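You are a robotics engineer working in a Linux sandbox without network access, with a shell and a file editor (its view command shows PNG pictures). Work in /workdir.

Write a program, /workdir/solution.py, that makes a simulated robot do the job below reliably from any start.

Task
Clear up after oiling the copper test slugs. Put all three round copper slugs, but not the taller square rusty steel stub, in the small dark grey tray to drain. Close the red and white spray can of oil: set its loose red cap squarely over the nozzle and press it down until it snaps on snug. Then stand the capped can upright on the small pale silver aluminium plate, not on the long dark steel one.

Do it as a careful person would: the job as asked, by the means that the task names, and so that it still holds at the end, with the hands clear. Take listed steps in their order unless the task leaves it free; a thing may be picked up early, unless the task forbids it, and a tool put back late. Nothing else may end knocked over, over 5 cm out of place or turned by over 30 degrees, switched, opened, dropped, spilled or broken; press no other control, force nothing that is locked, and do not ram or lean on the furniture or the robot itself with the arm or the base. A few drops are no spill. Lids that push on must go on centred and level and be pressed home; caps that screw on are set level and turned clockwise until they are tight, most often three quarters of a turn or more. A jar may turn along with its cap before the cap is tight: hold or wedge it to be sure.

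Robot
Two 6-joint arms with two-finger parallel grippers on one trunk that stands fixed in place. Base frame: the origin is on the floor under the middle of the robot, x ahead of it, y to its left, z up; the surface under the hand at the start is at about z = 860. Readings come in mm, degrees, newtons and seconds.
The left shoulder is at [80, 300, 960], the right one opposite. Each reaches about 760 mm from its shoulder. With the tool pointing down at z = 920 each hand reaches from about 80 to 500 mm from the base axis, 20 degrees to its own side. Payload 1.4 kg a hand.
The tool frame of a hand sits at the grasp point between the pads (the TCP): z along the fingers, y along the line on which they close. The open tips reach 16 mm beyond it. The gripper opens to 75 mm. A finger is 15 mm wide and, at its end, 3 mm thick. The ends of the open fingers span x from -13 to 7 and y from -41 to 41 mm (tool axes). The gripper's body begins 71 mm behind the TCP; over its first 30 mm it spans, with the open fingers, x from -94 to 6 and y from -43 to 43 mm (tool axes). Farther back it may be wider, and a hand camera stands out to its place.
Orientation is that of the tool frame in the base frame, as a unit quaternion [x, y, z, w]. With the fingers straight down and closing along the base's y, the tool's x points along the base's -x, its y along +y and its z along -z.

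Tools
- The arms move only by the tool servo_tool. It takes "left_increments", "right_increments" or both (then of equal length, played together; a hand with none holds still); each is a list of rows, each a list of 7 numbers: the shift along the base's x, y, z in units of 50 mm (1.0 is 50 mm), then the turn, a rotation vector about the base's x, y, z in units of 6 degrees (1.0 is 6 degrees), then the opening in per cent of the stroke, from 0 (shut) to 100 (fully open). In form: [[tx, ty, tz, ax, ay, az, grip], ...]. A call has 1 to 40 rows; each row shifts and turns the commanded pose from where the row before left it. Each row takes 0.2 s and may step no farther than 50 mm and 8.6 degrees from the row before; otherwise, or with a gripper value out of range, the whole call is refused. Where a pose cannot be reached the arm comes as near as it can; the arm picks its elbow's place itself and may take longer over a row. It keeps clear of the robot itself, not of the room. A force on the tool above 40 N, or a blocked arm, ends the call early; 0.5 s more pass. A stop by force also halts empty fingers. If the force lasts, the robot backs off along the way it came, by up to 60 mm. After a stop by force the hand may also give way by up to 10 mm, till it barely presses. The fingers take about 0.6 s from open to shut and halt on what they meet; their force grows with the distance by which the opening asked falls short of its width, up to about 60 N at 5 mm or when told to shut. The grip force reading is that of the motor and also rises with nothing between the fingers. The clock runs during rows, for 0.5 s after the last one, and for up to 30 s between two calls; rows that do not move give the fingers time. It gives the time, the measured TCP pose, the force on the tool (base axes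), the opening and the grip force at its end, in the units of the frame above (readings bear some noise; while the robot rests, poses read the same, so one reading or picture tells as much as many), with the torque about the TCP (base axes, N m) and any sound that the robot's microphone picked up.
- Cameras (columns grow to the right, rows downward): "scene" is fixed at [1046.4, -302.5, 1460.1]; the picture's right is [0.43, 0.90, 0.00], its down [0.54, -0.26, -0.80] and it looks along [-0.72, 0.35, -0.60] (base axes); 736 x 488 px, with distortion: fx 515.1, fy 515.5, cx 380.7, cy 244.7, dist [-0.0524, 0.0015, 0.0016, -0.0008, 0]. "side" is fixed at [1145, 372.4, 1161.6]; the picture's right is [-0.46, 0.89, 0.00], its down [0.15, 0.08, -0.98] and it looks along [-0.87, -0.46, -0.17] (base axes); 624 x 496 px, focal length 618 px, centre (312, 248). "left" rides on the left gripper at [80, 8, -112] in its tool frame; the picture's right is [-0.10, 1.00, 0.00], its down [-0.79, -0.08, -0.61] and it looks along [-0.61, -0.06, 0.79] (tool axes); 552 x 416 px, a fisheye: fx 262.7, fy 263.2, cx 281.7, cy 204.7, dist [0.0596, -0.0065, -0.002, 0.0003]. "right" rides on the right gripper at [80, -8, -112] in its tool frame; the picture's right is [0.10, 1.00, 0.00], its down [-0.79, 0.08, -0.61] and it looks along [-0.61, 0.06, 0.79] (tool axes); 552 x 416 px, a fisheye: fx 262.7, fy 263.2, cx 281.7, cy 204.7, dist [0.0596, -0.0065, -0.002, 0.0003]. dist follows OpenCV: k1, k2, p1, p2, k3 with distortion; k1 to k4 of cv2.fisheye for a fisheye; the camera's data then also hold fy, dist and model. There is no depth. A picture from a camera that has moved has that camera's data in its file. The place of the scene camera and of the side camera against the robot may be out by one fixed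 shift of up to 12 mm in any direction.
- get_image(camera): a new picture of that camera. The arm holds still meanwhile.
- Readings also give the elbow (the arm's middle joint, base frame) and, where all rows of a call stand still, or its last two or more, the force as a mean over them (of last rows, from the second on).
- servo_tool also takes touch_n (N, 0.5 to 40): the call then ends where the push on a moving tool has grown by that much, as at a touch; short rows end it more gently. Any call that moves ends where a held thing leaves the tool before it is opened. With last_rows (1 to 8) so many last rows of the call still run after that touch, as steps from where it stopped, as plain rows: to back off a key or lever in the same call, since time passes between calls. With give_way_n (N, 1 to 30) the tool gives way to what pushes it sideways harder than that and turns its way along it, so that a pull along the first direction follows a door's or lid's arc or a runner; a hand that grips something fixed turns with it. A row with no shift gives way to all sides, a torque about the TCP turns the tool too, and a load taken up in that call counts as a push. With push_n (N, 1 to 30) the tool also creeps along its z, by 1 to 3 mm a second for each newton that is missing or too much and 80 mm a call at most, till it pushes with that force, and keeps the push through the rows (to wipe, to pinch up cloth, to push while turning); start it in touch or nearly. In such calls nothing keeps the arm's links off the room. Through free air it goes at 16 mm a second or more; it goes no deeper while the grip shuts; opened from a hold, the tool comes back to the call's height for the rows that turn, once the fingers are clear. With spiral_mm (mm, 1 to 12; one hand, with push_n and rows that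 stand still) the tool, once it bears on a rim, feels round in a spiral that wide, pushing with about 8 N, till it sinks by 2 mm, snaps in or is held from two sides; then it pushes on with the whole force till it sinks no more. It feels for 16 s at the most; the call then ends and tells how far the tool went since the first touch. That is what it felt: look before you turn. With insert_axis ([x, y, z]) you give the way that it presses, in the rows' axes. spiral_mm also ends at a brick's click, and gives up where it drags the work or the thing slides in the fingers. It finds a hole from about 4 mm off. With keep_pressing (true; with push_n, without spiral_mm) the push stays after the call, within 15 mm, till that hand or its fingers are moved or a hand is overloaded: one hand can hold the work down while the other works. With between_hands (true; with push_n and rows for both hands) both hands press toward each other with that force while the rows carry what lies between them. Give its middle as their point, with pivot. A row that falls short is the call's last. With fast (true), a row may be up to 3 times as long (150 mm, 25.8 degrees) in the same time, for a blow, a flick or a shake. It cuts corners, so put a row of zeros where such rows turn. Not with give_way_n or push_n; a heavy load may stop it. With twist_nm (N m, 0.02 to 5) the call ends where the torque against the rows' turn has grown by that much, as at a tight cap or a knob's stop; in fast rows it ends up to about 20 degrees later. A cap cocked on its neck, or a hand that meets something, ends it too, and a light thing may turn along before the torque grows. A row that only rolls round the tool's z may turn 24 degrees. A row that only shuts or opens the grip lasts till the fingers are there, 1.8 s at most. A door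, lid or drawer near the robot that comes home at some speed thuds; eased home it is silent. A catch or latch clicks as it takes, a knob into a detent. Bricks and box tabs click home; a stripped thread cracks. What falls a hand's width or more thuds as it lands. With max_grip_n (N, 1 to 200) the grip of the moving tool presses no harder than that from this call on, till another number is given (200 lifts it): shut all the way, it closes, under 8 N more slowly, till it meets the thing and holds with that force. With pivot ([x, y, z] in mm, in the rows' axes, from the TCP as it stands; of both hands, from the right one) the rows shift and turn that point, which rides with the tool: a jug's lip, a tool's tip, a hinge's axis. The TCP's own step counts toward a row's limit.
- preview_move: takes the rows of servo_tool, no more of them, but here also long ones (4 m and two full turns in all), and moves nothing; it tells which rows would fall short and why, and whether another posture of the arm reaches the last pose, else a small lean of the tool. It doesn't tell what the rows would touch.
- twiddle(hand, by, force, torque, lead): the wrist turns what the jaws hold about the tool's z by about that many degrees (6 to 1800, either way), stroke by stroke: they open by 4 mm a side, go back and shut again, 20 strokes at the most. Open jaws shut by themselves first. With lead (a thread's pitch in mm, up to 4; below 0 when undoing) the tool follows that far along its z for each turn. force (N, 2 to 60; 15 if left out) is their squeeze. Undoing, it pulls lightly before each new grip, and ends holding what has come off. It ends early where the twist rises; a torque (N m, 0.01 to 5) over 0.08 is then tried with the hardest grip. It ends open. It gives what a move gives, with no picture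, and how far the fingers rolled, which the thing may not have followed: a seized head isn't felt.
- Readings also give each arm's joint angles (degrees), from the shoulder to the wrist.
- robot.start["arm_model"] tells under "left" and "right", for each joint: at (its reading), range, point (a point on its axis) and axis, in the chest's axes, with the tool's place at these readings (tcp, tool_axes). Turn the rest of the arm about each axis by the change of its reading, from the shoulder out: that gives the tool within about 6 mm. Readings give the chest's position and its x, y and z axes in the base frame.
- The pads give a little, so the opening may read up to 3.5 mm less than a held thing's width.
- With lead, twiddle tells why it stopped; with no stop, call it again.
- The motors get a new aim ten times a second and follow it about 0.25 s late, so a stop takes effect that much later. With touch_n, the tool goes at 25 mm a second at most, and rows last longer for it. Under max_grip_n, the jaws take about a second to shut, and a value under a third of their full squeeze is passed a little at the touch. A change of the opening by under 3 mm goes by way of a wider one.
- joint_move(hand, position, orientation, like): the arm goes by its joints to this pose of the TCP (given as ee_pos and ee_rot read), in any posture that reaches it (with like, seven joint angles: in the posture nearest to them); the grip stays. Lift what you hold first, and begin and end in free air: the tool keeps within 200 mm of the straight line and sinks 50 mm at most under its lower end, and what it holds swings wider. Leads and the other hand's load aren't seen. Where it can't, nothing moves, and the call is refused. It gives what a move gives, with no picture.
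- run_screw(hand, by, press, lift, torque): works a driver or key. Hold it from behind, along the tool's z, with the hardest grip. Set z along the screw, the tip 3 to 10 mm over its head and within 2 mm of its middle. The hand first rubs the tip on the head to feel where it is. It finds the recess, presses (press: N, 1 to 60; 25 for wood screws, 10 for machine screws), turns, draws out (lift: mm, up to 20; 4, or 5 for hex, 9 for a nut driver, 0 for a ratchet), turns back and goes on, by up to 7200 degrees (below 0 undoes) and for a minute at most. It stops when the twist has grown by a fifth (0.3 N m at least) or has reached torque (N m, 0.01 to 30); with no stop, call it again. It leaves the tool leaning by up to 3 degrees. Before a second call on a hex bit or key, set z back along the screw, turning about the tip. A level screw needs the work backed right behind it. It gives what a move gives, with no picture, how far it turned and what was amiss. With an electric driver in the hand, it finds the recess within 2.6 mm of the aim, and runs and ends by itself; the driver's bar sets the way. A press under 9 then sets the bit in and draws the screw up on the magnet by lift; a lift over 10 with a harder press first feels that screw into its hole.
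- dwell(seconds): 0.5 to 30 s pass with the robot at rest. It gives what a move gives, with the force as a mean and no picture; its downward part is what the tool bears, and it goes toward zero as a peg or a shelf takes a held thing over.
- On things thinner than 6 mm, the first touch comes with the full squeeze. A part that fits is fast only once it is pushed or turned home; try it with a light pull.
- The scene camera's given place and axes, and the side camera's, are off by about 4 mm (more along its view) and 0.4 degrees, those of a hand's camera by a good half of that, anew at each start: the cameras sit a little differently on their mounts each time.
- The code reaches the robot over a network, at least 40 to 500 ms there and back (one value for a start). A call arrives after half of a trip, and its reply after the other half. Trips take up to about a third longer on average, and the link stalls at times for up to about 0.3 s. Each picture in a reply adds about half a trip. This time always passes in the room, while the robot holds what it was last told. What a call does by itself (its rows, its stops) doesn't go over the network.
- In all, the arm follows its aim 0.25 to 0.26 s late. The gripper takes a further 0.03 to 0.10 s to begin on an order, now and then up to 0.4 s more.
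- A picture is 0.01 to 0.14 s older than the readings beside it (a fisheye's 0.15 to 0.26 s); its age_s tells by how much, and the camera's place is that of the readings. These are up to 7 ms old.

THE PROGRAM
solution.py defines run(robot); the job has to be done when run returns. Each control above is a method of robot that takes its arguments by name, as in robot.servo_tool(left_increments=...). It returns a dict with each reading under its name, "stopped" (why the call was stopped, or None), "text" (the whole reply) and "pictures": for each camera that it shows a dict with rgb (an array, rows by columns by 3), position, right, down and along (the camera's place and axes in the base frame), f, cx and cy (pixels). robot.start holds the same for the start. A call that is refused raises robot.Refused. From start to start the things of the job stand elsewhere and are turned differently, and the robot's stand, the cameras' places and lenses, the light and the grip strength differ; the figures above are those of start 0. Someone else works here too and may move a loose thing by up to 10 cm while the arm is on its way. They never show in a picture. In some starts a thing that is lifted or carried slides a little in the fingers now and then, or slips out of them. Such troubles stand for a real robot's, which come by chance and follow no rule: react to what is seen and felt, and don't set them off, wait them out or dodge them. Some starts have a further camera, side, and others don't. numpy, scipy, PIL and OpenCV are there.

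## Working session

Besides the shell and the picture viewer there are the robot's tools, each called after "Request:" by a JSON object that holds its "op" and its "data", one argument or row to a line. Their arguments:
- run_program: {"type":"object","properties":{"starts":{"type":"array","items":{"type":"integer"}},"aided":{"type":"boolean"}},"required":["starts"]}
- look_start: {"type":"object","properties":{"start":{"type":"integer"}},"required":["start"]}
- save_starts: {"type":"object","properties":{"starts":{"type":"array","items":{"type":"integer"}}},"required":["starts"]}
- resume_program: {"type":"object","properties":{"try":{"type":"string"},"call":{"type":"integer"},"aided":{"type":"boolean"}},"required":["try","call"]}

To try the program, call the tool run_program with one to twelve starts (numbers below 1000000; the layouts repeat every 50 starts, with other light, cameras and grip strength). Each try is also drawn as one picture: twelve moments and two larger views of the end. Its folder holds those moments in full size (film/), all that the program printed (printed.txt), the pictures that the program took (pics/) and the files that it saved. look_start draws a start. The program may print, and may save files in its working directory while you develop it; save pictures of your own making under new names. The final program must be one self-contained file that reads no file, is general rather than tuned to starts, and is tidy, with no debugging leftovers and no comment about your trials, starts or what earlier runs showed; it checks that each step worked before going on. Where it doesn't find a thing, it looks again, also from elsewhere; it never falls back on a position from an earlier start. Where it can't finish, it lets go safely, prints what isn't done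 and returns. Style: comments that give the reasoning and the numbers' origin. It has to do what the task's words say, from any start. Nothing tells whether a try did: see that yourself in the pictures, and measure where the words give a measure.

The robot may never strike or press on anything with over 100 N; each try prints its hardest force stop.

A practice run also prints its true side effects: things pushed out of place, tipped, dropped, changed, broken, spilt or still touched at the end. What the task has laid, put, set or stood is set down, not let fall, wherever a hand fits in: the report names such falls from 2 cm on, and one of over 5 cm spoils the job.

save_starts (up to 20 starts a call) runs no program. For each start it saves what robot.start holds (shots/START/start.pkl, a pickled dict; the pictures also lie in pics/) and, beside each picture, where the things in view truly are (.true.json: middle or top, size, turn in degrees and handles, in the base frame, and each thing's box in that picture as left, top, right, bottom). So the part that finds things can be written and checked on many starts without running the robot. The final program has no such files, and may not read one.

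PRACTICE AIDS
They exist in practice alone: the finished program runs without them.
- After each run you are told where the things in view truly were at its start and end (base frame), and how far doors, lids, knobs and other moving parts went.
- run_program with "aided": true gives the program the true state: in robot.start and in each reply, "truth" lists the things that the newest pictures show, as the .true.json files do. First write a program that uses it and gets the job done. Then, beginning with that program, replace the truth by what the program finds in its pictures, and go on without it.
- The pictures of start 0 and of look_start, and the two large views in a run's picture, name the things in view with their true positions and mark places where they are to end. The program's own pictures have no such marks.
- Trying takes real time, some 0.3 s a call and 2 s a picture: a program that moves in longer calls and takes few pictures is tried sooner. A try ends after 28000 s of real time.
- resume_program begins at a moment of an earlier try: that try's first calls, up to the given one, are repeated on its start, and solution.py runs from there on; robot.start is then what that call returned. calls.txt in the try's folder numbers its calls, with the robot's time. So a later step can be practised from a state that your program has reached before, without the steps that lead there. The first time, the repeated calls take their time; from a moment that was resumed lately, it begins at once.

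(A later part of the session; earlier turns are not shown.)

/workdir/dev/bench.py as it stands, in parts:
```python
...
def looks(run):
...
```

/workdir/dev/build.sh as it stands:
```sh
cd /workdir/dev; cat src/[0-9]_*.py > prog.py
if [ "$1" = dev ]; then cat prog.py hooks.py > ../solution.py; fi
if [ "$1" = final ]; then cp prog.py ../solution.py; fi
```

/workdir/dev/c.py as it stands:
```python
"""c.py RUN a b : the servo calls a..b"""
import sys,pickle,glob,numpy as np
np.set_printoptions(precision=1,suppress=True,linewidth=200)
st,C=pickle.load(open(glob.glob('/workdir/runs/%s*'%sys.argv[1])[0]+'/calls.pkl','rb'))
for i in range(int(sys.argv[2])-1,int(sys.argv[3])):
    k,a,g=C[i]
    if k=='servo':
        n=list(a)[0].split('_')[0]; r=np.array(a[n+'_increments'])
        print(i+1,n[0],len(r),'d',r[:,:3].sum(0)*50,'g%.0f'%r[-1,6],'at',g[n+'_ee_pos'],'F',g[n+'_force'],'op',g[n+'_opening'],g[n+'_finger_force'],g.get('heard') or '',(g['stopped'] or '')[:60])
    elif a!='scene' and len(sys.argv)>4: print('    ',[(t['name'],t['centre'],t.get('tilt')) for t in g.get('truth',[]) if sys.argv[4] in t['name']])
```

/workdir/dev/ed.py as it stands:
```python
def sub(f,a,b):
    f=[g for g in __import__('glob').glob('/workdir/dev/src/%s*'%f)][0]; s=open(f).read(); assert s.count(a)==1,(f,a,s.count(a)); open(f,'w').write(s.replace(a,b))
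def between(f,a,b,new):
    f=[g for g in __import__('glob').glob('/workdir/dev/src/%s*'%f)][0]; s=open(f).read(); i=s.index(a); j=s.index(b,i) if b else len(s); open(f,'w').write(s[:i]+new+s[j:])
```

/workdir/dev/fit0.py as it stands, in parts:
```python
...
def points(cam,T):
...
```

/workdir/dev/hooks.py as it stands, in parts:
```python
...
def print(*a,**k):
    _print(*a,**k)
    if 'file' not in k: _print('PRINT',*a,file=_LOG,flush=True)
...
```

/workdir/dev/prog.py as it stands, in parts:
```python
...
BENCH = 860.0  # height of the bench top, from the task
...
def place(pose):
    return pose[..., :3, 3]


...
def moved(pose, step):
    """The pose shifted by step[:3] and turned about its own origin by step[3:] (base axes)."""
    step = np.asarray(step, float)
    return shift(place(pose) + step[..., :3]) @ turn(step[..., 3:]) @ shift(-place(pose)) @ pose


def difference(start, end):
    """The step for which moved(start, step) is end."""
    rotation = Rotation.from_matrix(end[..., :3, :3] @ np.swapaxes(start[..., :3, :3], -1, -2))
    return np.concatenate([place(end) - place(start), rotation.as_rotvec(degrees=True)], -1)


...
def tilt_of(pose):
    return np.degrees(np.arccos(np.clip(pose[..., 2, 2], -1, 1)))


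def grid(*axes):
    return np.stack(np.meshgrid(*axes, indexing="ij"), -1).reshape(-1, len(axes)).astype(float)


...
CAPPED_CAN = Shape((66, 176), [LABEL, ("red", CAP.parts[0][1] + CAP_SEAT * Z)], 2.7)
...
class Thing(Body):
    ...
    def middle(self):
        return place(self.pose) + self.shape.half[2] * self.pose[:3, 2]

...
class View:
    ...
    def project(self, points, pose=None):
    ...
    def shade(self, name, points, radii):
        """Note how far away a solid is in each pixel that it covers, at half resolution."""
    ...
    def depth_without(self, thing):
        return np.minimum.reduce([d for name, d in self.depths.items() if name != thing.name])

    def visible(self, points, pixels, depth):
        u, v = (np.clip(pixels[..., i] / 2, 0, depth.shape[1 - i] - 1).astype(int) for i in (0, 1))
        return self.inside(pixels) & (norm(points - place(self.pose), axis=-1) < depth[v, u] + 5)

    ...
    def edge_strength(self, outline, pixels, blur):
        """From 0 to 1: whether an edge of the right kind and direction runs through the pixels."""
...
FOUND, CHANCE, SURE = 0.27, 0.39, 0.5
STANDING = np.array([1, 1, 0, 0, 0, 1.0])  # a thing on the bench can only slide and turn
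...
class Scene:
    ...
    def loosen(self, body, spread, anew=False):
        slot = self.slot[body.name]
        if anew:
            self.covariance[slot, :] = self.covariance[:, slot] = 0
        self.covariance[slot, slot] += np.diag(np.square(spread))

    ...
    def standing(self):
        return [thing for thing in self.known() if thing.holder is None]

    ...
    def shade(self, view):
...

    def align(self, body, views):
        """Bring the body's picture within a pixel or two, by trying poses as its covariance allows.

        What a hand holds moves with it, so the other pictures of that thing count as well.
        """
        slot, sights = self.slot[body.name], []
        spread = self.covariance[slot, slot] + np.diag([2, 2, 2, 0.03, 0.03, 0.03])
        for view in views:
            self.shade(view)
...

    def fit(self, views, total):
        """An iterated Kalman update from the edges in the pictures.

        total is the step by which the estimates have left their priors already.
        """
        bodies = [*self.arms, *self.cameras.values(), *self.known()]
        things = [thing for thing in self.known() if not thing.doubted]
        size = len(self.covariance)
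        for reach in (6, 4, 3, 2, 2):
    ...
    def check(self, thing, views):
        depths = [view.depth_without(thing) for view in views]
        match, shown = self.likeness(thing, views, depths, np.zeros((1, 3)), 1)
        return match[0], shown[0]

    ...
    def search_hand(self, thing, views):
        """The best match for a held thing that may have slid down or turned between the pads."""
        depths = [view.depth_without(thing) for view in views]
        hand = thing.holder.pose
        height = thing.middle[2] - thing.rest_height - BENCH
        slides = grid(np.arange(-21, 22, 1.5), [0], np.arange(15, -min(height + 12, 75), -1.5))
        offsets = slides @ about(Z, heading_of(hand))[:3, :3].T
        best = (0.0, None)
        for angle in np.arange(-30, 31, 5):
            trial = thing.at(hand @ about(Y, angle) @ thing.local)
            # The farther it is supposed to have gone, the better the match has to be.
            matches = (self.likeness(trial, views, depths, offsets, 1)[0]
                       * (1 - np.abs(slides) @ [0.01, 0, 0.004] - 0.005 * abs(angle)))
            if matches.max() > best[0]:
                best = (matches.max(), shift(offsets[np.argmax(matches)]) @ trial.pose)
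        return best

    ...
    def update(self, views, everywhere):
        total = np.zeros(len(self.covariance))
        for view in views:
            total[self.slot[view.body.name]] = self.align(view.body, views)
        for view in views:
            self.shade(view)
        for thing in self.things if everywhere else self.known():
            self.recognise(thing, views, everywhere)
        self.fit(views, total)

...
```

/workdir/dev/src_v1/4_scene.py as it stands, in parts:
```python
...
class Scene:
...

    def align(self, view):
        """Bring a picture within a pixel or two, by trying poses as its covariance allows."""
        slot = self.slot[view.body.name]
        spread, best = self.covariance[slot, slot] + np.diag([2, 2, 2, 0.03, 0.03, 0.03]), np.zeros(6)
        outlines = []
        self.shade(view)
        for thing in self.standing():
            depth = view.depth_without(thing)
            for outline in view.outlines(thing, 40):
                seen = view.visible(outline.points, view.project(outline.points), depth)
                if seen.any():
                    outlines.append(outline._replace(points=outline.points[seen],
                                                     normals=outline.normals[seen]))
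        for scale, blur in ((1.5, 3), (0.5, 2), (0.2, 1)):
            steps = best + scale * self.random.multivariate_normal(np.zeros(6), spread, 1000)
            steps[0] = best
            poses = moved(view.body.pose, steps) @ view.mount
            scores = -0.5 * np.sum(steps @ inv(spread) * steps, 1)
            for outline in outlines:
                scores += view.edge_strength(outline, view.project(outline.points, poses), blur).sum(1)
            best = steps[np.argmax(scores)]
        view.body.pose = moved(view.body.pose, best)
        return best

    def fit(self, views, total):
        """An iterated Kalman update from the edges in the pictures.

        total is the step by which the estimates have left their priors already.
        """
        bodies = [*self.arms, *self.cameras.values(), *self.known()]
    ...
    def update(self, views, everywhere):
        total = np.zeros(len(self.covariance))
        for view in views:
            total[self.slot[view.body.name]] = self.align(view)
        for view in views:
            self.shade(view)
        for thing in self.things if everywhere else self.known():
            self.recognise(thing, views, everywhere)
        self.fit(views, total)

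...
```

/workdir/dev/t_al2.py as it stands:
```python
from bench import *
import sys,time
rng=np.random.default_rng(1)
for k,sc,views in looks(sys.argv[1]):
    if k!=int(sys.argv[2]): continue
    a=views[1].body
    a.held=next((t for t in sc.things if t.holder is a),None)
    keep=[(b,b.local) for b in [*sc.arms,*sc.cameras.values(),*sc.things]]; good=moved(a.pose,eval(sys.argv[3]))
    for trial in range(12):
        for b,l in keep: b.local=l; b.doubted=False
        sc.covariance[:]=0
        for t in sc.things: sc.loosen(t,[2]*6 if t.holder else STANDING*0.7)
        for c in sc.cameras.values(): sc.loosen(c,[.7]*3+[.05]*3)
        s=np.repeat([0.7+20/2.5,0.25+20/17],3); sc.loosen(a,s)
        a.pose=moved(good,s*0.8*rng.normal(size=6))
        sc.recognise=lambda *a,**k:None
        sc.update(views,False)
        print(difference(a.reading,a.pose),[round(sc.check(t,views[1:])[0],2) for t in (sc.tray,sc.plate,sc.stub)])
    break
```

View /workdir/view/a.png

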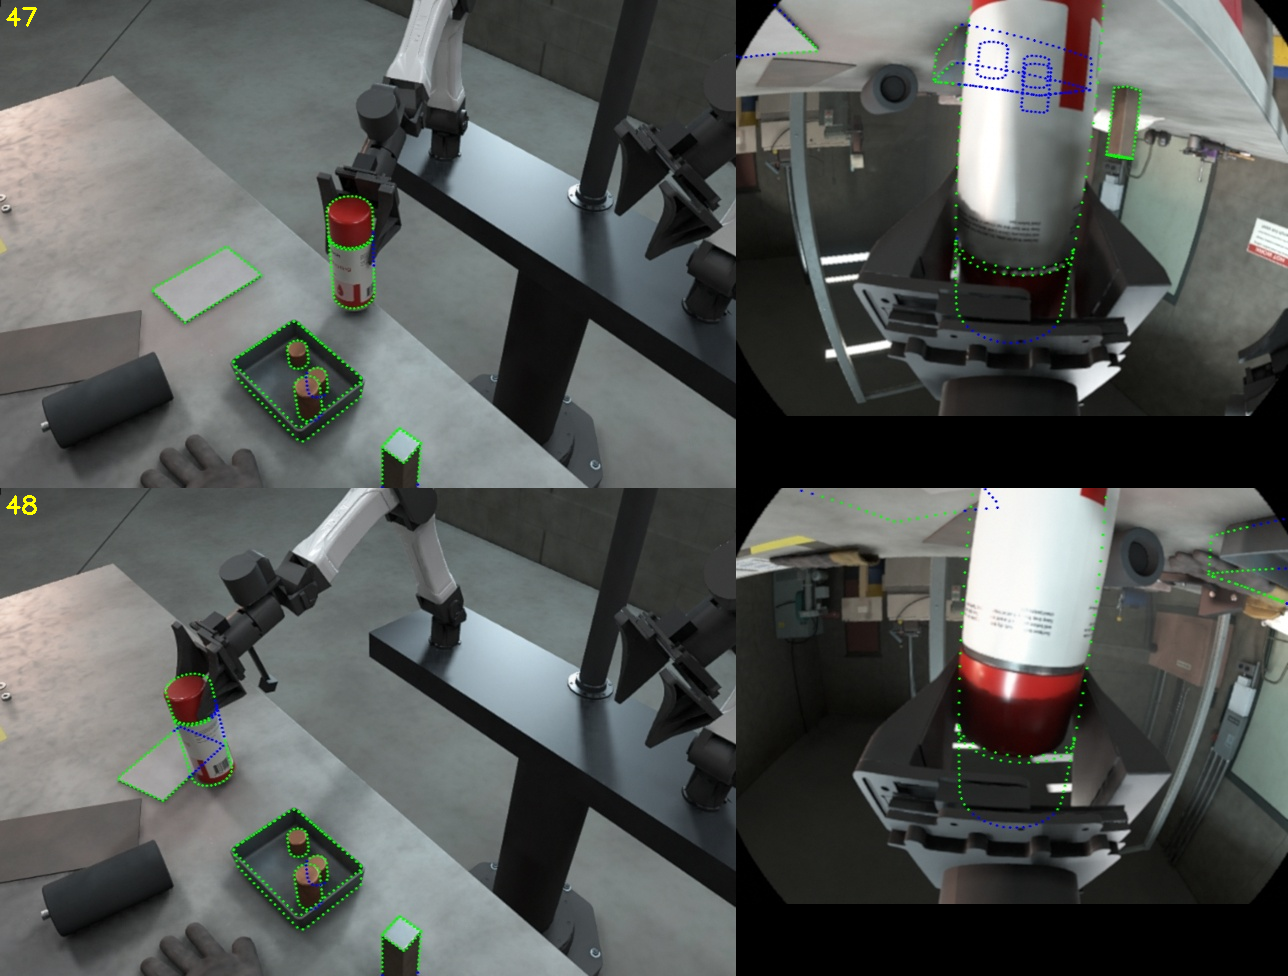

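```bash
cd /workdir/dev; export OMP_NUM_THREADS=1 OPENBLAS_NUM_THREADS=1; python - <<'E'
from ed import *
sub('4','''        height = thing.middle[2] - thing.rest_height - BENCH
        slides = grid(np.arange(-21, 22, 1.5), [0], np.arange(15, -min(height + 12, 75), -1.5))
''','''        slides = grid(np.arange(-21, 22, 1.5), [0], np.arange(15, -75, -1.5))
''')
E
sh build.sh; cat > t_sh2.py <<'E'
from bench import *
import sys
for run in sys.argv[1].split(','):
  last={}
  for k,sc,views in looks(run):
    for t in sc.things:
        if t.holder and len(views)==2:
            now=t.local
            if t in last: t.local=last[t]
            own=views[1:]; sc.shade(own[0]); m,sh=sc.check(t,own)
            if m<0.5:
                b,p=sc.search_hand(t,own); d=difference(t.pose,p).round(0)
                if norm(d)>6 or b>m+.12: print(run[1:],k,t.name[:3],'%.2f sh %.2f -> %.2f'%(m,sh,b),d,'!!!' if b>max(m+.12,FOUND) else '',flush=True)
            last[t]=t.local=now
        elif not t.holder: last.pop(t,None)
E
python t_sh2.py 012_start39,012_start16,011_start1,011_start3,011_start6,011_start7,011_start8,012_start30 > /tmp/f1.txt & python t_sh2.py 012_start4,014_start13,014_start14,014_start15,014_start17,014_start18,014_start19 > /tmp/f2.txt; wait; cat /tmp/f1.txt /tmp/f2.txt
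```

```text
12_start16 51 can 0.08 sh 0.78 -> 0.13 [ 22.   9.  -2.   6. -14.   0.] 
12_start16 52 can 0.11 sh 0.78 -> 0.17 [ 23.   4.  -2.   3. -15.  -0.] 
11_start1 50 can 0.24 sh 0.79 -> 0.30 [ 9.  0.  0.  0. -5.  0.] 
11_start3 9 fir 0.49 sh 1.00 -> 0.57 [4. 5. 0. 0. 0. 0.] 
11_start6 37 can 0.29 sh 0.78 -> 0.32 [ 9.  5.  2.  3. -4.  0.] 
11_start7 34 can 0.18 sh 0.82 -> 0.23 [11. -9.  2. -6. -8.  0.] 
11_start7 35 can 0.22 sh 0.81 -> 0.28 [14. -8.  5. -5. -9. -0.] 
12_start4 7 can 0.12 sh 0.68 -> 0.35 [  3.   1. -39.   0.   0.   0.] !!!
12_start4 8 can 0.12 sh 0.68 -> 0.38 [-29.  -2.   0.  -1.  10.   0.] !!!
14_start13 48 can 0.31 sh 0.78 -> 0.33 [10.  1.  1.  0. -5. -0.] 
14_start17 46 can 0.22 sh 0.79 -> 0.29 [ 9.  1. -3.  0. -5. -0.] 
14_start18 7 fir 0.38 sh 0.97 -> 0.69 [ 0.  0. -3.  0.  0.  0.] !!!
14_start18 32 tal 0.45 sh 0.95 -> 0.72 [ 1. -0. -4.  0.  0.  0.] !!!
14_start18 47 can 0.16 sh 0.78 -> 0.19 [18. 10.  1.  5. -9. -0.] 
14_start18 48 can 0.01 sh 0.79 -> 0.27 [-21.  -2. -45.  -1.  10.   0.] 
14_start18 49 can 0.01 sh 0.79 -> 0.32 [ -9.   0. -43.   0.   5.   0.] !!!
14_start18 50 can 0.01 sh 0.80 -> 0.38 [ -7.   0. -43.   0.   5.  -0.] !!!
14_start18 58 can 0.24 sh 0.76 -> 0.31 [ 14.  -1.   1.  -1. -10.   0.] 
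14_start18 59 can 0.25 sh 0.76 -> 0.31 [ 17.  -1.   2.  -1. -10.   0.] 
```

```bash
cd /workdir/dev; export OMP_NUM_THREADS=1 OPENBLAS_NUM_THREADS=1; cp -r src /tmp/src_held; python - <<'E'
from ed import *
between('4','    def align(self, body, views):','    def fit(self',
'''    def align(self, view):
        """Bring a picture within a pixel or two, by trying poses as its covariance allows."""
        slot, outlines = self.slot[view.body.name], []
        spread = self.covariance[slot, slot] + np.diag([2, 2, 2, 0.03, 0.03, 0.03])
        self.shade(view)
        for thing in self.standing():
            depth = view.depth_without(thing)
            for outline in view.outlines(thing, 40):
                seen = view.visible(outline.points, view.project(outline.points), depth)
                if seen.any():
                    outlines.append(outline._replace(points=outline.points[seen],
                                                     normals=outline.normals[seen]))
        # A tray's rim is easily taken for the edge of its floor, so many guesses are improved
        # side by side before one of them wins.
        guesses = np.zeros((1500, 6))
        for scale, blur, keep in ((1.2, 3, 50), (0.45, 2, 15), (0.25, 1.5, 4), (0.1, 1, 1)):
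            noise = self.random.multivariate_normal(np.zeros(6), spread, 1500)
            steps = np.repeat(guesses, 1500 // len(guesses), 0) + scale * noise
            poses = moved(view.body.pose, steps) @ view.mount
            scores = -0.5 * np.sum(steps @ inv(spread) * steps, 1)
            for outline in outlines:
                scores += view.edge_strength(outline, view.project(outline.points, poses), blur).sum(1)
            steps, scores = steps.reshape(len(guesses), -1, 6), scores.reshape(len(guesses), -1)
            best = np.argsort(-scores.max(1))[:keep]
            guesses = steps[best, scores[best].argmax(1)]
        view.body.pose = moved(view.body.pose, guesses[0])
        return guesses[0]

''')
sub('4',"self.align(view.body, views)","self.align(view)")
E
sh build.sh; python t_al.py 012_start16,011_start3,011_start6,011_start7,011_start8,012_start30 > /tmp/a1.txt & (python t_al.py 014_start13,014_start14,014_start15,014_start17,014_start19; python t_al2.py 012_start39 16 "[-2,-2,-17,4.3,-1.5,0]" | cut -c1-45) > /tmp/a2.txt; wait; cat /tmp/a1.txt /tmp/a2.txt
```

```text
011_start7 35 held [13.  4.  7.]
012_start30 7 held [8. 8. 0.]
180 trials 4 bad 0.39386277976666617 s
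014_start15 7 held [0. 6. 0.]
168 trials 1 bad 0.38072467687499995 s
[-7.88 -2.31  7.77 -1.73 -2.79  0.57] [np.flo
[-9.69 -4.18  5.69 -1.02 -4.35  0.76] [np.flo
[-9.88 -4.39  5.68 -1.   -4.38  0.73] [np.flo
[-9.97 -4.94  5.79 -0.94 -4.32  0.75] [np.flo
[-9.72 -4.22  5.67 -1.03 -4.33  0.74] [np.flo
[-9.11 -4.31  5.63 -0.98 -4.23  0.88] [np.flo
[-10.3   -4.41   5.66  -0.98  -4.5    0.67] [
[-9.73 -4.35  5.68 -1.01 -4.34  0.75] [np.flo
[-4.54 -1.15 10.74 -2.36 -0.49  0.67] [np.flo
[-9.75 -4.41  5.65 -0.99 -4.38  0.76] [np.flo
[-9.54 -4.06  5.73 -1.07 -4.27  0.75] [np.flo
[-8.02 -3.04  6.76 -1.48 -3.3   0.74] [np.flo
```

```bash
cd /workdir/dev; export OMP_NUM_THREADS=1 OPENBLAS_NUM_THREADS=1; cat > t_sl.py <<'E'
from bench import *
import sys
K=int(sys.argv[2])
for k,sc,views in looks(sys.argv[1]):
    a=views[1].body
    if k==K-1: old={t:t.local for t in sc.things}; e=inv(a.reading)@a.pose
    if k==K:
      for trial in range(3):
        for t in sc.things: t.local=old[t]; t.doubted=False
        a.pose=a.reading@e; a.held=t=next(t for t in sc.things if t.holder)
        sc.covariance[:]=0
        for x in sc.things: sc.loosen(x,[2]*6 if x.holder else STANDING*0.7)
        for c in sc.cameras.values(): sc.loosen(c,[.7]*3+[.05]*3)
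        sc.loosen(a,np.repeat([0.7+18/2.5,0.25+18/17],3))
        sc.update(views,False)
        print('err',difference(a.reading,a.pose),'held',t.middle-[0,0,7*(t.shape is CAPPED_CAN)],'tilt %.0f'%tilt_of(t.pose),'%.2f'%sc.check(t,views)[0],'plate',place(sc.plate.pose),sc.plate.doubted)
      break
E
python t_sl.py 014_start18 48; python t_sl.py 012_start4 7; python c.py 012_start4 25 40 "oil can" | cut -c1-150 | tail -8;  sed -n 22,44p ../runs/014_start18/log.txt | cut -c1-200
```

```text
err [-5.75  8.63 12.93  0.91 -2.29  0.99] held [ 648.28 -252.72  988.32] tilt 2 0.03 plate [ 681.8  -319.86  860.  ] False
err [-10.6    3.36  13.42   1.01  -3.16   1.34] held [ 641.06 -254.96  943.79] tilt 6 0.60 plate [ 682.08 -319.9   860.  ] False
err [ 0.94  5.47 13.11  1.14 -1.37  1.88] held [ 640.25 -257.28  941.59] tilt 7 0.48 plate [ 682.08 -319.87  860.  ] False
err [-4.04  3.78 -4.27 -0.18  0.84  0.71] held [1308.89   39.78  222.73] tilt 106 0.01 plate [ 651.77 -244.23  860.  ] False
err [-3.42  4.17 -3.78 -0.25  1.07  0.7 ] held [1306.23   39.59  220.2 ] tilt 106 0.01 plate [ 651.75 -244.22  860.  ] False
err [-4.14  3.8  -4.34 -0.17  0.8   0.7 ] held [1309.34   39.76  223.19] tilt 106 0.01 plate [ 651.74 -244.23  860.  ] False
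31 r 4 d [-0.6 -0.2 32.5] g0 at [565.9, -115.5, 1019.2] F [-0.6, 0.8, -0.1] op 13.5 59.5  
     [('penetrating oil can', [555.0, -122.0, 941.0], 0)]
34 r 9 d [   1.5 -163.4   -5. ] g0 at [570.0, -271.4, 1018.5] F [5.3, 1.5, 0.6] op 13.5 59.8  
     [('penetrating oil can', [557.0, -270.0, 941.0], 1)]
37 r 2 d [ 9.5  0.4 -6. ] g0 at [574.7, -272.8, 1017.8] F [-5.3, -0.3, -0.7] op 13.5 59.9  
38 r 3 d [  0.3   0.  -16.4] g0 at [580.7, -272.7, 1017.3] F [-1.4, 1.7, 3.6] op 13.5 60.5  
39 r 2 d [-8.  -3.9  0. ] g0 at [578.1, -273.8, 1017.8] F [4.9, 1.0, 2.8] op 13.4 60.4  
40 r 2 d [ 0.  -3.1 -0. ] g0 at [577.7, -274.5, 1018.0] F [4.2, 1.1, 3.1] op 13.4 60.1  
      at [510.1  60.3 922.9] lag [ 0.  -0.7 -1.4  0.   0.   0.4] err [  5.5  18.7 -14.6   2.4   3.7  -0. ] 
  L10 c53 t105 can:0.65 cap:0.77 tal:0.77 fir:0.74 sec:0.71 tra:0.51 stu:0.56 pla:0.61[-1,-3,0] 0.6s
      at [514.6  56.1 926.7] lag [-0.5  0.2  2.4 -0.6 -0.7  0.1] err [  5.   17.4 -14.3   2.3   3.5  -0.1] 
  L11 c57 t110 can:0.60 cap:0.77 tal:0.78 fir:0.76 sec:0.61 tra:0.58 stu:0.58 pla:0.60[-1,-3,0] 0.5s
      at [528.2  48.7 883.4] lag [-0.5 -0.3  2.6 -0.3 -0.2  0.2] err [  4.5  16.3 -14.4   2.3   3.5  -0.1] 
set_opening left 0 -> 28.0 force 51 0.0s
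  L12 c62 t116 can:0.72 cap:0.77 tal:0.77 fir:0.71 sec*:0.56 tra:0.55 stu:0.56 pla:0.65[-1,-3,0] 0.5s
      at [529.   48.2 900.9] lag [ 1.  -0.2 -3.1  0.4  0.7  0. ] err [  3.6  15.9 -16.1   2.4   3.9  -0.2] held [ 6.2 -0.2  4.9] tilt 1.5
  L13 c65 t120 can:0.39 cap:0.73 tal:0.75 fir:0.77 sec*:0.56 tra:0.59 stu:0.57 pla:0.70[-2,-2,0] 0.5s
      at [631.8 -15.2 950.1] lag [ 0.6  3.   7.2 -0.  -0.1 -0.4] err [  7.5  17.2 -14.4   2.4   3.3  -0.4] held [ 6.4 -0.3  4.7] tilt 1.1
  L14 c68 t124 can:0.48 cap:0.72 tal:0.76 fir:0.72 sec*:0.50[1,-1,2]>>8 tra:0.62 stu:0.52 pla:0.63[-2,-2,0] 0.5s
      at [628.8 -19.2 949.6] lag [-0.9 -1.  11.  -0.4 -0.5  0.1] err [  4.8  12.7 -17.    3.1   3.6  -0.2] held [ 6.4 -0.2  4. ] tilt 1.3
  L15 c71 t127 can:0.32 cap:0.73 tal:0.75 fir:0.76 sec*:0.56>>7 tra:0.58 stu:0.58 pla:0.69[-2,-2,0] 0.5s
      at [632.5 -14.7 951.5] lag [ 0.6  1.3 11.6 -0.1 -0.5 -0.6] err [  7.4  17.7 -17.2   2.5   3.5  -0.4] held [ 6.7 -0.2  4.4] tilt 0.7
  L16 c74 t130 can:0.58 cap:0.72 tal:0.76 fir:0.71 sec*:0.49>>7 tra:0.62 stu:0.52 pla:0.64[-2,-2,0] 0.5s
      at [629.5 -20.5 948.7] lag [-1.4 -0.9  7.6 -0.3 -0.1  0.1] err [  5.7  12.4 -17.3   3.2   3.5  -0.2] held [ 6.5 -0.2  3.9] tilt 0.8
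PRINT Setback: the place for the second small slug keeps changing.
set_opening left 0 -> 28.1 force 51 0.0s
  L17 c78 t134 can:0.59 cap:0.72 tal:0.76 fir:0.71 sec*:0.48 tra:0.62 stu:0.53 pla:0.63[-2,-2,0] 0.5s
      at [629.7 -20.4 949.2] lag [-1.2 -0.9  8.2 -0.2 -0.3  0.2] err [  5.8  12.5 -17.3   3.2   3.7  -0.2] held [ 6.5 -0.2  3.7] tilt 1.1
  L18 c81 t138 can:0.71 cap:0.77 tal:0.76 fir:0.76 sec*:0.53 tra:0.56 stu:0.55 pla:0.68[-1,-2,0] 0.5s
      at [525.3  45.  910.6] lag [ 0.7  3.   1.5  0.2 -0.  -0.2] err [  6.6  16.1 -16.3   2.6   3.7   0.9] held [ 6.8 -0.1  3.8] tilt 1.4
set_opening left 38 -> 38.2 force 0 0.0s
```

```bash
cd /workdir/dev; wc -l src/*; cat src/1_geometry.py src/2_arm.py
```

```text
  240 src/1_geometry.py
  240 src/2_arm.py
  234 src/3_view.py
  319 src/4_scene.py
  311 src/5_planner.py
  271 src/6_job.py
 1615 total
"""Clear up after oiling: the slugs go into the tray, the cap onto the can, the can onto the plate.

Three facts about the robot shape this program:

* A hand is truly some degrees and up to 15 mm away from where it is read.  So every
  picture is fitted to models of the things, and one Kalman filter corrects the hands,
  the fixed cameras and the things together (Scene).
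* With the fingers straight down the arms reach neither the top of the can nor the far
  half of the bench.  So the hands lean forward, and a search chooses the arm, lean and
  heading that keep the hand, its camera and the wrist clear of everything (Planner).
* The joints are soft, the wrist most of all.  So a weight is carried, and the cap is
  pressed, by commanding each joint ahead by its torque over its stiffness (Arm).

Units: mm, degrees, N.  Poses are 4 x 4 matrices in the base frame.
"""
import copy
import itertools
from collections import namedtuple
from contextlib import suppress
from functools import partial

import cv2
import numpy as np
from numpy.linalg import inv, norm
from scipy.spatial.transform import Rotation

# ---------------------------------------------------------------- poses

BENCH = 860.0  # height of the bench top, from the task
X, Y, Z = np.eye(3)


def shift(offset):
    offset = np.asarray(offset, float)
    pose = np.tile(np.eye(4), offset.shape[:-1] + (1, 1))
    pose[..., :3, 3] = offset
    return pose


def turn(rotvec):
    rotvec = np.asarray(rotvec, float)
    pose = np.tile(np.eye(4), rotvec.shape[:-1] + (1, 1))
    matrices = Rotation.from_rotvec(rotvec.reshape(-1, 3), degrees=True).as_matrix()
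    pose[..., :3, :3] = matrices.reshape(rotvec.shape[:-1] + (3, 3))
    return pose


def about(axis, degrees):
    return turn(np.multiply.outer(degrees, axis))


def place(pose):
    return pose[..., :3, 3]


def apply(pose, points):
    return points @ np.swapaxes(pose[..., :3, :3], -1, -2) + place(pose)[..., None, :]


def moved(pose, step):
    """The pose shifted by step[:3] and turned about its own origin by step[3:] (base axes)."""
    step = np.asarray(step, float)
    return shift(place(pose) + step[..., :3]) @ turn(step[..., 3:]) @ shift(-place(pose)) @ pose


def difference(start, end):
    """The step for which moved(start, step) is end."""
    rotation = Rotation.from_matrix(end[..., :3, :3] @ np.swapaxes(start[..., :3, :3], -1, -2))
    return np.concatenate([place(end) - place(start), rotation.as_rotvec(degrees=True)], -1)


def tool_pose(point, heading, lean):
    """Jaws closing level; the fingers lean from straight down toward the heading."""
    return shift(point) @ about(Z, heading) @ about(Y, 180 - np.asarray(lean, float))


def heading_of(pose):
    return bearing(pose[..., :3, 1]) - 90


def bearing(way):
    return np.degrees(np.arctan2(way[..., 1], way[..., 0]))


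def tilt_of(pose):
    return np.degrees(np.arccos(np.clip(pose[..., 2, 2], -1, 1)))


def grid(*axes):
    return np.stack(np.meshgrid(*axes, indexing="ij"), -1).reshape(-1, len(axes)).astype(float)


def ramp(value, zero, one):
    return np.clip((value - zero) / (one - zero), 0, 1)


# ---------------------------------------------------------------- the things


def lathe(*profile):
    """Points on the rings (radius, height) of a round thing."""
    angle = np.radians(np.arange(0, 360, 5))
    return np.concatenate([np.c_[r * np.cos(angle), r * np.sin(angle), 0 * angle + z]
                           for r, z in profile])


def rounded(radius, foot, top, fillet):
    """A cylinder with a rounded top edge."""
    return lathe((radius, foot), *[(radius - fillet + fillet * np.cos(a),
                                    top - fillet + fillet * np.sin(a))
                                   for a in np.radians([0, 22, 45, 68, 90])])


def block(corner, *levels):
    """Points on the round-cornered rectangles (length, width, height) of a square thing."""
    angle = np.radians(np.arange(7.5, 360, 15))
    way = np.c_[np.cos(angle), np.sin(angle)]
    return np.concatenate([np.c_[np.sign(way) * (np.array([a, b]) / 2 - corner) + corner * way,
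                                 0 * angle + z] for a, b, z in levels])


class Shape:
    """A model with its origin under its middle.  Parts are (look, points of a convex hull)."""

    def __init__(self, size, parts, weight=0.0, wall=0.0):
        self.radius = size[0] / 2 if len(size) == 2 else None  # None for square things
        self.half = np.array([size[0], size[-2], size[-1]]) / 2
        self.height, self.parts, self.weight, self.wall = size[-1], parts, weight, wall
        # Points all over the surface, 5 to 7 mm apart, for masks and for clearances.
        counts = np.ceil(self.half / 3.5).astype(int) + 1
        points = grid(*[np.linspace(-h, h, n) for h, n in zip(self.half, counts)])
        points[:, 2] += self.half[2]
        reach = np.maximum(norm(points[:, :2], axis=1, keepdims=True), 1e-9)
        if self.radius:
            points[:, :2] *= np.minimum(1, self.radius / reach)
        self.skin = points[np.abs(self.distance(points)) < 1]

    def distance(self, points):
        """Signed distance to the solid; for a tray, to its walls."""
        if self.radius:
            side = np.hypot(points[..., 0], points[..., 1]) - self.radius
        else:
            a, b = np.abs(points[..., 0]) - self.half[0], np.abs(points[..., 1]) - self.half[1]
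            side = np.hypot(np.maximum(a, 0), np.maximum(b, 0)) + np.minimum(np.maximum(a, b), 0)
        if self.wall:
            side = np.maximum(side, -side - self.wall)
        end = np.abs(points[..., 2] - self.half[2]) - self.half[2]
        return (np.hypot(np.maximum(side, 0), np.maximum(end, 0))
                + np.minimum(np.maximum(side, end), 0))


def slug_shape(diameter, height):
    # Solid copper weighs 8.96 g/ccm; the edges are rounded by about 2 mm.
    weight = np.pi * diameter ** 2 / 4 * height * 8.96e-6 * 9.81
    return Shape((diameter, height), [("copper", rounded(diameter / 2 - 0.3, 0.8, height, 2))],
                 weight)


# Sizes as measured on the things.  The two small slugs are 30 and 34 mm tall, which the
# fixed cameras can hardly tell apart, so one model serves for both.
TALL_SLUG, SMALL_SLUG = slug_shape(34, 58), slug_shape(29, 32)
LABEL_FOOT, LABEL_TOP = 4.0, 126.5  # the can's label; a red band runs round its lowest 13 mm
CAP_SEAT = 130.0  # height of the cap's rim on the can when it is home
LABEL = ("label", lathe((32.5, LABEL_FOOT), (32.5, LABEL_TOP)))
CAP = Shape((66, 46), [("red", rounded(32.5, 0, 45.5, 5))], 0.2)
CAN = Shape((66, 162), [LABEL], 2.5)
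CAPPED_CAN = Shape((66, 176), [LABEL, ("red", CAP.parts[0][1] + CAP_SEAT * Z)], 2.7)
STUB = Shape((32, 32, 112), [("rust", block(1, (31.5, 31.5, 0), (31.5, 31.5, 112))),
                             ("steel", block(1, (31.5, 31.5, 112)))])
# The tray's rim is a light line, so its inner edge is the one that shows all the way round.
TRAY = Shape((160, 120, 35), [("tray", block(8, (153, 113, 35))),
                              ("tray", block(8, (152, 112, 0), (153, 113, 35)))], wall=5)
PLATE = Shape((150, 100, 4), [("plate", block(0.1, (150, 100, 0), (150, 100, 4)))])
TRAY_FLOOR = 4.0


class Body:
    """Anything whose pose is estimated.  A held thing's pose is kept relative to the hand."""

    def __init__(self, name, pose=None):
        self.name, self.local, self.holder = name, pose, None

    @property
    def pose(self):
        return self.local if self.holder is None else self.holder.pose @ self.local

    @pose.setter
    def pose(self, pose):
        self.local = pose if self.holder is None else inv(self.holder.pose) @ pose


class Thing(Body):
    def __init__(self, name, shape):
        super().__init__(name)
        self.shape = shape
        self.doubted = False  # the newest pictures show its place, but not the thing
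        self.false_alarms = 0  # how often it was doubted, and yet was there

    @property
    def known(self):
        return self.local is not None

    @property
    def middle(self):
        return place(self.pose) + self.shape.half[2] * self.pose[:3, 2]

    @property
    def lying(self):
        return 45 < tilt_of(self.pose) < 135

    @property
    def rest_height(self):
        """Height of its middle over what it rests on."""
        return self.shape.radius if self.lying else self.shape.half[2]

    @property
    def levelling(self):
        """The least turn after which it rests flat."""
        axis = self.pose[:3, 2]
        flat = axis * ([1, 1, 0] if self.lying else Z)
        return turn(Rotation.align_vectors(flat, axis)[0].as_rotvec(degrees=True))

    def at(self, pose):
        """A copy that stands elsewhere."""
        other = copy.copy(self)
        other.holder, other.local = None, pose
        return other

    def distance(self, points):
        return self.shape.distance((points - place(self.pose)) @ self.pose[:3, :3])

    def covers(self, point, margin):
        """Whether a point lies over this square thing, at least margin inside its edge."""
        local = (point - place(self.pose)) @ self.pose[:3, :3]
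        return np.all(np.abs(local[..., :2]) < self.shape.half[:2] - margin, -1)

    def spheres(self):
        return apply(self.pose, self.shape.skin), np.full(len(self.shape.skin), 4.0)


# ---------------------------------------------------------------- the arms

# The chain as robot.start["arm_model"] gives it, with angles counted from a straight, upright
# arm: base yaw, shoulder, elbow, wrist pitch, wrist yaw, roll.
SHOULDER_OUT, UPPER_ARM, FOREARM, WRIST = 20.0, 264.0, 252.2, 74.0
WRIST_TO_TCP = np.array([44.0, 0.0, 166.5])
JOINT_AXES = np.array([Z, Y, Y, Y, X, Z])
# The joints' ranges less 4 degrees.  A nearly straight elbow jerks, so the wrist stays within
# the span that the arm has with the elbow bent by 20 degrees.
JOINT_LOW = np.array([-140, -84, 0, -70, -84, -114])
JOINT_HIGH = np.array([140, 114, 157, 98, 84, 114])
LONGEST_SPAN = 508.4
STIFFNESS = np.array([80, 80, 80, 10, 10, 10])  # N m/rad: read force against joint lag
FULL_OPENING = 75.0

# A finger as the hand camera shows it: tool z, x of its far edge, thickness.  The near edge
# runs straight along x = 7.
FINGER = np.array([[15, -6, 3], [12, -8.3, 3], [0, -17.5, 5], [-10, -23.5, 7.2], [-20, -30, 10.8],
                   [-30, -36.5, 14.8], [-50, -55, 23.3], [-71, -85, 24]])[::-1]


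def finger_spheres():
    """Spheres (x, y, z, r) that fill one finger out to its back; its pad lies at y = 0."""
    spheres, z = [], 12.5
    while z > -72:
        far, thickness = (np.interp(z, FINGER[:, 0], FINGER[:, i]) for i in (1, 2))
        r = max(thickness / 2, 3.5)
        count = int((7 - far - 2 * r) / (2 * r)) + 2
        spheres += [(x, thickness - r, z, r) for x in np.linspace(7 - r, far + r, count)]
        z -= 1.5 * r
    return np.array(spheres)


def rod(start, end, radius, count):
    return np.c_[np.linspace(start, end, count), np.full(count, radius)]


FINGER_SPHERES = finger_spheres()
# The gripper's body as the task gives it, and the motor behind it as the pictures show it.
BODY_SPHERES = np.vstack([np.c_[grid(np.linspace(-80, -8, 4), np.linspace(-32, 32, 4), [-87]),
                                np.full(16, 18)], rod([-44, 0, -120], [-44, 0, -166], 32, 3)])
# Upper arm, forearm and wrist link, each in the frame of the joint before it.
LINK_SPHERES = {1: rod(0 * Z, UPPER_ARM * Z, 50, 8), 2: rod(-25 * X, FOREARM * Z, 42, 9),
                3: np.vstack([rod(0 * Z, WRIST * Z, 38, 3), rod([-40, 0, WRIST], [-72, 0, WRIST], 40, 2)])}


class Setback(Exception):
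    """A step went wrong, so that the job has to be looked at afresh."""


class Arm(Body):
    """One arm.  Its pose is the estimate of where the tool truly is."""

    def __init__(self, robot, name):
        super().__init__(name)
        self.robot, self.side = robot, 1 if name == "left" else -1
        self.base = np.array([60.0, 300.0 * self.side, 960.0])
        self.reply = robot.start
        self.reading = self.command = self.aim = self.pose = self.read_pose()
        self.seen_from = self.reading  # the reading at the last picture
        self.mount = inv(self.reading) @ camera_pose(robot.start["pictures"][name])
        self.grip = min(self.opening / FULL_OPENING * 100, 100.0)
        self.push = 0.0  # the upward force that the command is ahead by
        self.trim = np.zeros(3)  # offset of the command that makes up for friction
        # At rest the hand is high up, out of the other's way, and its camera faces the work.
        self.rest = tool_pose([310, 275 * self.side, 1120], -30 * self.side, 40)
        self.came_from = self.rest  # where its last long way began
        self.held, self.held_width = None, 0.0
        self.sounds = []

    def read_pose(self):
        rotation = Rotation.from_quat(self.reply[self.name + "_ee_rot"])
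        return shift(self.reply[self.name + "_ee_pos"]) @ turn(rotation.as_rotvec(degrees=True))

    @property
    def opening(self):
        return self.reply[self.name + "_opening"]

    @property
    def slipped(self):
        """Whether the jaws have closed further since they took hold."""
        return bool(self.held) and self.opening < self.held_width - 4

    # ---- kinematics

    def joints(self, poses):
        """Joint angles that come nearest to the tool poses, and the room that the joints have left.

        That room is in mm, and a degree counts as 2 mm.
        """
        wrist = place(poses) - poses[..., :3, :3] @ WRIST_TO_TCP - self.base
        yaw = np.arctan2(wrist[..., 1], wrist[..., 0])
        axes = about(Z, -np.degrees(yaw)) @ poses
        pitch = np.arctan2(axes[..., 0, 2], axes[..., 2, 2]) % (2 * np.pi)
        out = np.hypot(wrist[..., 0], wrist[..., 1]) - SHOULDER_OUT - WRIST * np.sin(pitch)
        up = wrist[..., 2] - WRIST * np.cos(pitch)
        span = np.hypot(out, up)
        squares = np.minimum(span, LONGEST_SPAN) ** 2 - UPPER_ARM ** 2 - FOREARM ** 2
        elbow = np.arccos(np.maximum(squares / (2 * UPPER_ARM * FOREARM), -1))
        shoulder = np.arctan2(out, up) - np.arctan2(FOREARM * np.sin(elbow),
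                                                    UPPER_ARM + FOREARM * np.cos(elbow))
        angles = np.degrees(np.stack([yaw, shoulder, elbow, pitch - shoulder - elbow,
                                      -np.arcsin(np.clip(axes[..., 1, 2], -1, 1)),
                                      np.arctan2(axes[..., 1, 0], axes[..., 1, 1])], -1))
        margin = np.minimum(angles - JOINT_LOW, JOINT_HIGH - angles).min(-1)
        return angles, np.minimum(2 * margin, LONGEST_SPAN - span)

    def slack(self, poses, push=0.0):
        """The room that the joints have at true tool poses, with an upward push."""
        readings = self.to_reading(poses)
        return self.joints(self.pushing(readings, push) if push else readings)[1]

    def frames(self, angles):
        """The frames of the six joints, and last that of the tool."""
        offsets = [self.base, SHOULDER_OUT * X, UPPER_ARM * Z, FOREARM * Z, WRIST * Z, 0 * Z]
        frames = [np.eye(4)]
        for i, offset in enumerate(offsets):
            frames.append(frames[-1] @ shift(offset) @ about(JOINT_AXES[i], angles[..., i]))
        return frames[1:] + [frames[-1] @ shift(WRIST_TO_TCP)]

    def pushing(self, poses, force):
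        """The commands under which the tool stays at the poses and pushes upward with the force.

        Merely aiming lower would bend the soft wrist alone, and so shove the tool forward.
        """
        angles = self.joints(poses)[0]
        *joints, tool = self.frames(angles)
        levers = np.stack([np.cross(frame[..., :3, :3] @ axis, place(tool) - place(frame))[..., 2]
                           for frame, axis in zip(joints, JOINT_AXES)], -1) / 1000
        return self.frames(angles + np.degrees(levers * force / STIFFNESS))[-1]

    def finger_spheres(self, poses, opening):
        one = FINGER_SPHERES[:, :3] + opening / 2 * Y
        return apply(poses, np.vstack([one, one * [1, -1, 1]])), np.tile(FINGER_SPHERES[:, 3], 2)

    def other_spheres(self, poses, camera=True):
        """The gripper's body, the links and the hand camera: a 22 mm cube on a rod."""
        hand = BODY_SPHERES
        if camera:
            middle = place(self.mount) - 10 * self.mount[:3, 2]
            hand = np.vstack([hand, rod([-15, 0, -128], middle, 7, 8), [*middle, 14]])
        frames = self.frames(self.joints(poses)[0])
        groups = [(poses, hand)] + [(frames[i], link) for i, link in LINK_SPHERES.items()]
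        return (np.concatenate([apply(frame, group[:, :3]) for frame, group in groups], -2),
                np.concatenate([group[:, 3] for _, group in groups]))

    # ---- motion

    def to_reading(self, poses):
        """What the arm will read when the tool is truly at these poses."""
        return poses @ (inv(self.pose) @ self.reading)

    def doubt(self, poses):
        """By how many mm the error at these true poses may differ from that at the last picture.

        It changes with the posture: across the bench by 10 mm as a rule, and by 20 mm at most.
        """
        steps = difference(self.seen_from, self.to_reading(poses))
        return np.minimum(norm(steps[..., :3], axis=-1) + 4 * norm(steps[..., 3:], axis=-1), 400) / 20

    def note(self, reply):
        """Follow the readings.  Their error arises mostly in the wrist, so it rides with the tool."""
        self.reply = reply
        reading = self.read_pose()
        self.pose, self.reading = reading @ inv(self.reading) @ self.pose, reading
        if reply.get("heard"):
            self.sounds.append(str(reply["heard"]))

    def send(self, commands, rest):
        """Play command poses, one a row, and then some rows at rest."""
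        rows, last = [], self.command
        for command in commands:
            step = difference(last, command)
            # A row may step 50 mm and 8.6 degrees, given in units of 50 mm and 6 degrees.
            count = int(max(norm(step[:3]) / 48, norm(step[3:]) / 8)) + 1
            rows += [[*(step[:3] / 50 / count), *(step[3:] / 6 / count), self.grip]] * count
            last = command
        rows += [[0.0] * 6 + [self.grip]] * rest
        for first in range(0, len(rows), 40):
            part = [[float(value) for value in row] for row in rows[first:first + 40]]
            self.note(self.robot.servo_tool(**{self.name + "_increments": part}))
            if self.reply["stopped"]:
                # After a stop the robot takes the measured pose as its command.
                self.command = self.aim = self.reading
                self.push, self.trim = 0.0, np.zeros(3)
                raise Setback(self.reply["stopped"])
        self.command = last
        if self.slipped:
            raise Setback(f"the {self.held.name} has slipped")

    def go(self, poses, speed=150.0, push=None, rest=1):
        """Take the true tool through the poses in straight lines, easing in and out.

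        The upward push changes evenly on the way to the one given.
        """
        aims, knots = [self.aim, *self.to_reading(np.reshape(poses, (-1, 4, 4)))], [0.0]
        steps = [difference(a, b) for a, b in zip(aims, aims[1:])]
        push = self.push if push is None else push
        for step in steps:  # a degree counts as 5 mm, the way that the wrist goes with it
            knots.append(knots[-1] + max(norm(step[:3]), 5 * norm(step[3:]), 1e-6))
        if knots[-1] > 100:  # a trim holds only near where it was found
            self.trim[:2] = 0
        # Rows last 0.2 s; easing makes the fastest of them 1.5 times the mean.
        count = int(max(1.5 * knots[-1] / (0.2 * speed), abs(push - self.push) / 1.5)) + 1
        commands, aim = [], self.aim
        for share in np.arange(1, count + 1) / count:
            way = knots[-1] * share ** 2 * (3 - 2 * share)
            i = min(np.searchsorted(knots, way), len(steps)) - 1
            before, aim = aim, moved(aims[i], steps[i] * (way - knots[i]) / (knots[i + 1] - knots[i]))
            # Friction leaves a rising tool about 8 mm low.
            self.trim[2] = np.clip(self.trim[2] + (aim - before)[2, 3], 0, 8)
            force = self.push + share * (push - self.push)
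            commands.append(self.pushing(shift(self.trim) @ aim, force))
        self.send(commands, rest)
        self.aim, self.push = aims[-1], push

    @property
    def target(self):
        """The true pose that the arm was last sent to."""
        return self.aim @ inv(self.reading) @ self.pose

    def centre(self, tolerance=1.0):
        """Work off the level part of the lag that friction leaves.

        The height is left alone: the shoulder sticks and slips by about 6 mm either way.
        """
        for _ in range(3):
            lag = (place(self.aim) - place(self.reading)) * [1, 1, 0]
            if norm(lag) < tolerance:
                break
            self.trim = np.clip(self.trim + 0.8 * lag, -8, 8)
            self.go(self.target)

    def set_opening(self, width):
        self.grip = float(np.clip(width / FULL_OPENING * 100, 0, 100))
        self.send([], 5)

    def heard(self, word):
        return any(word in sound for sound in self.sounds)
```

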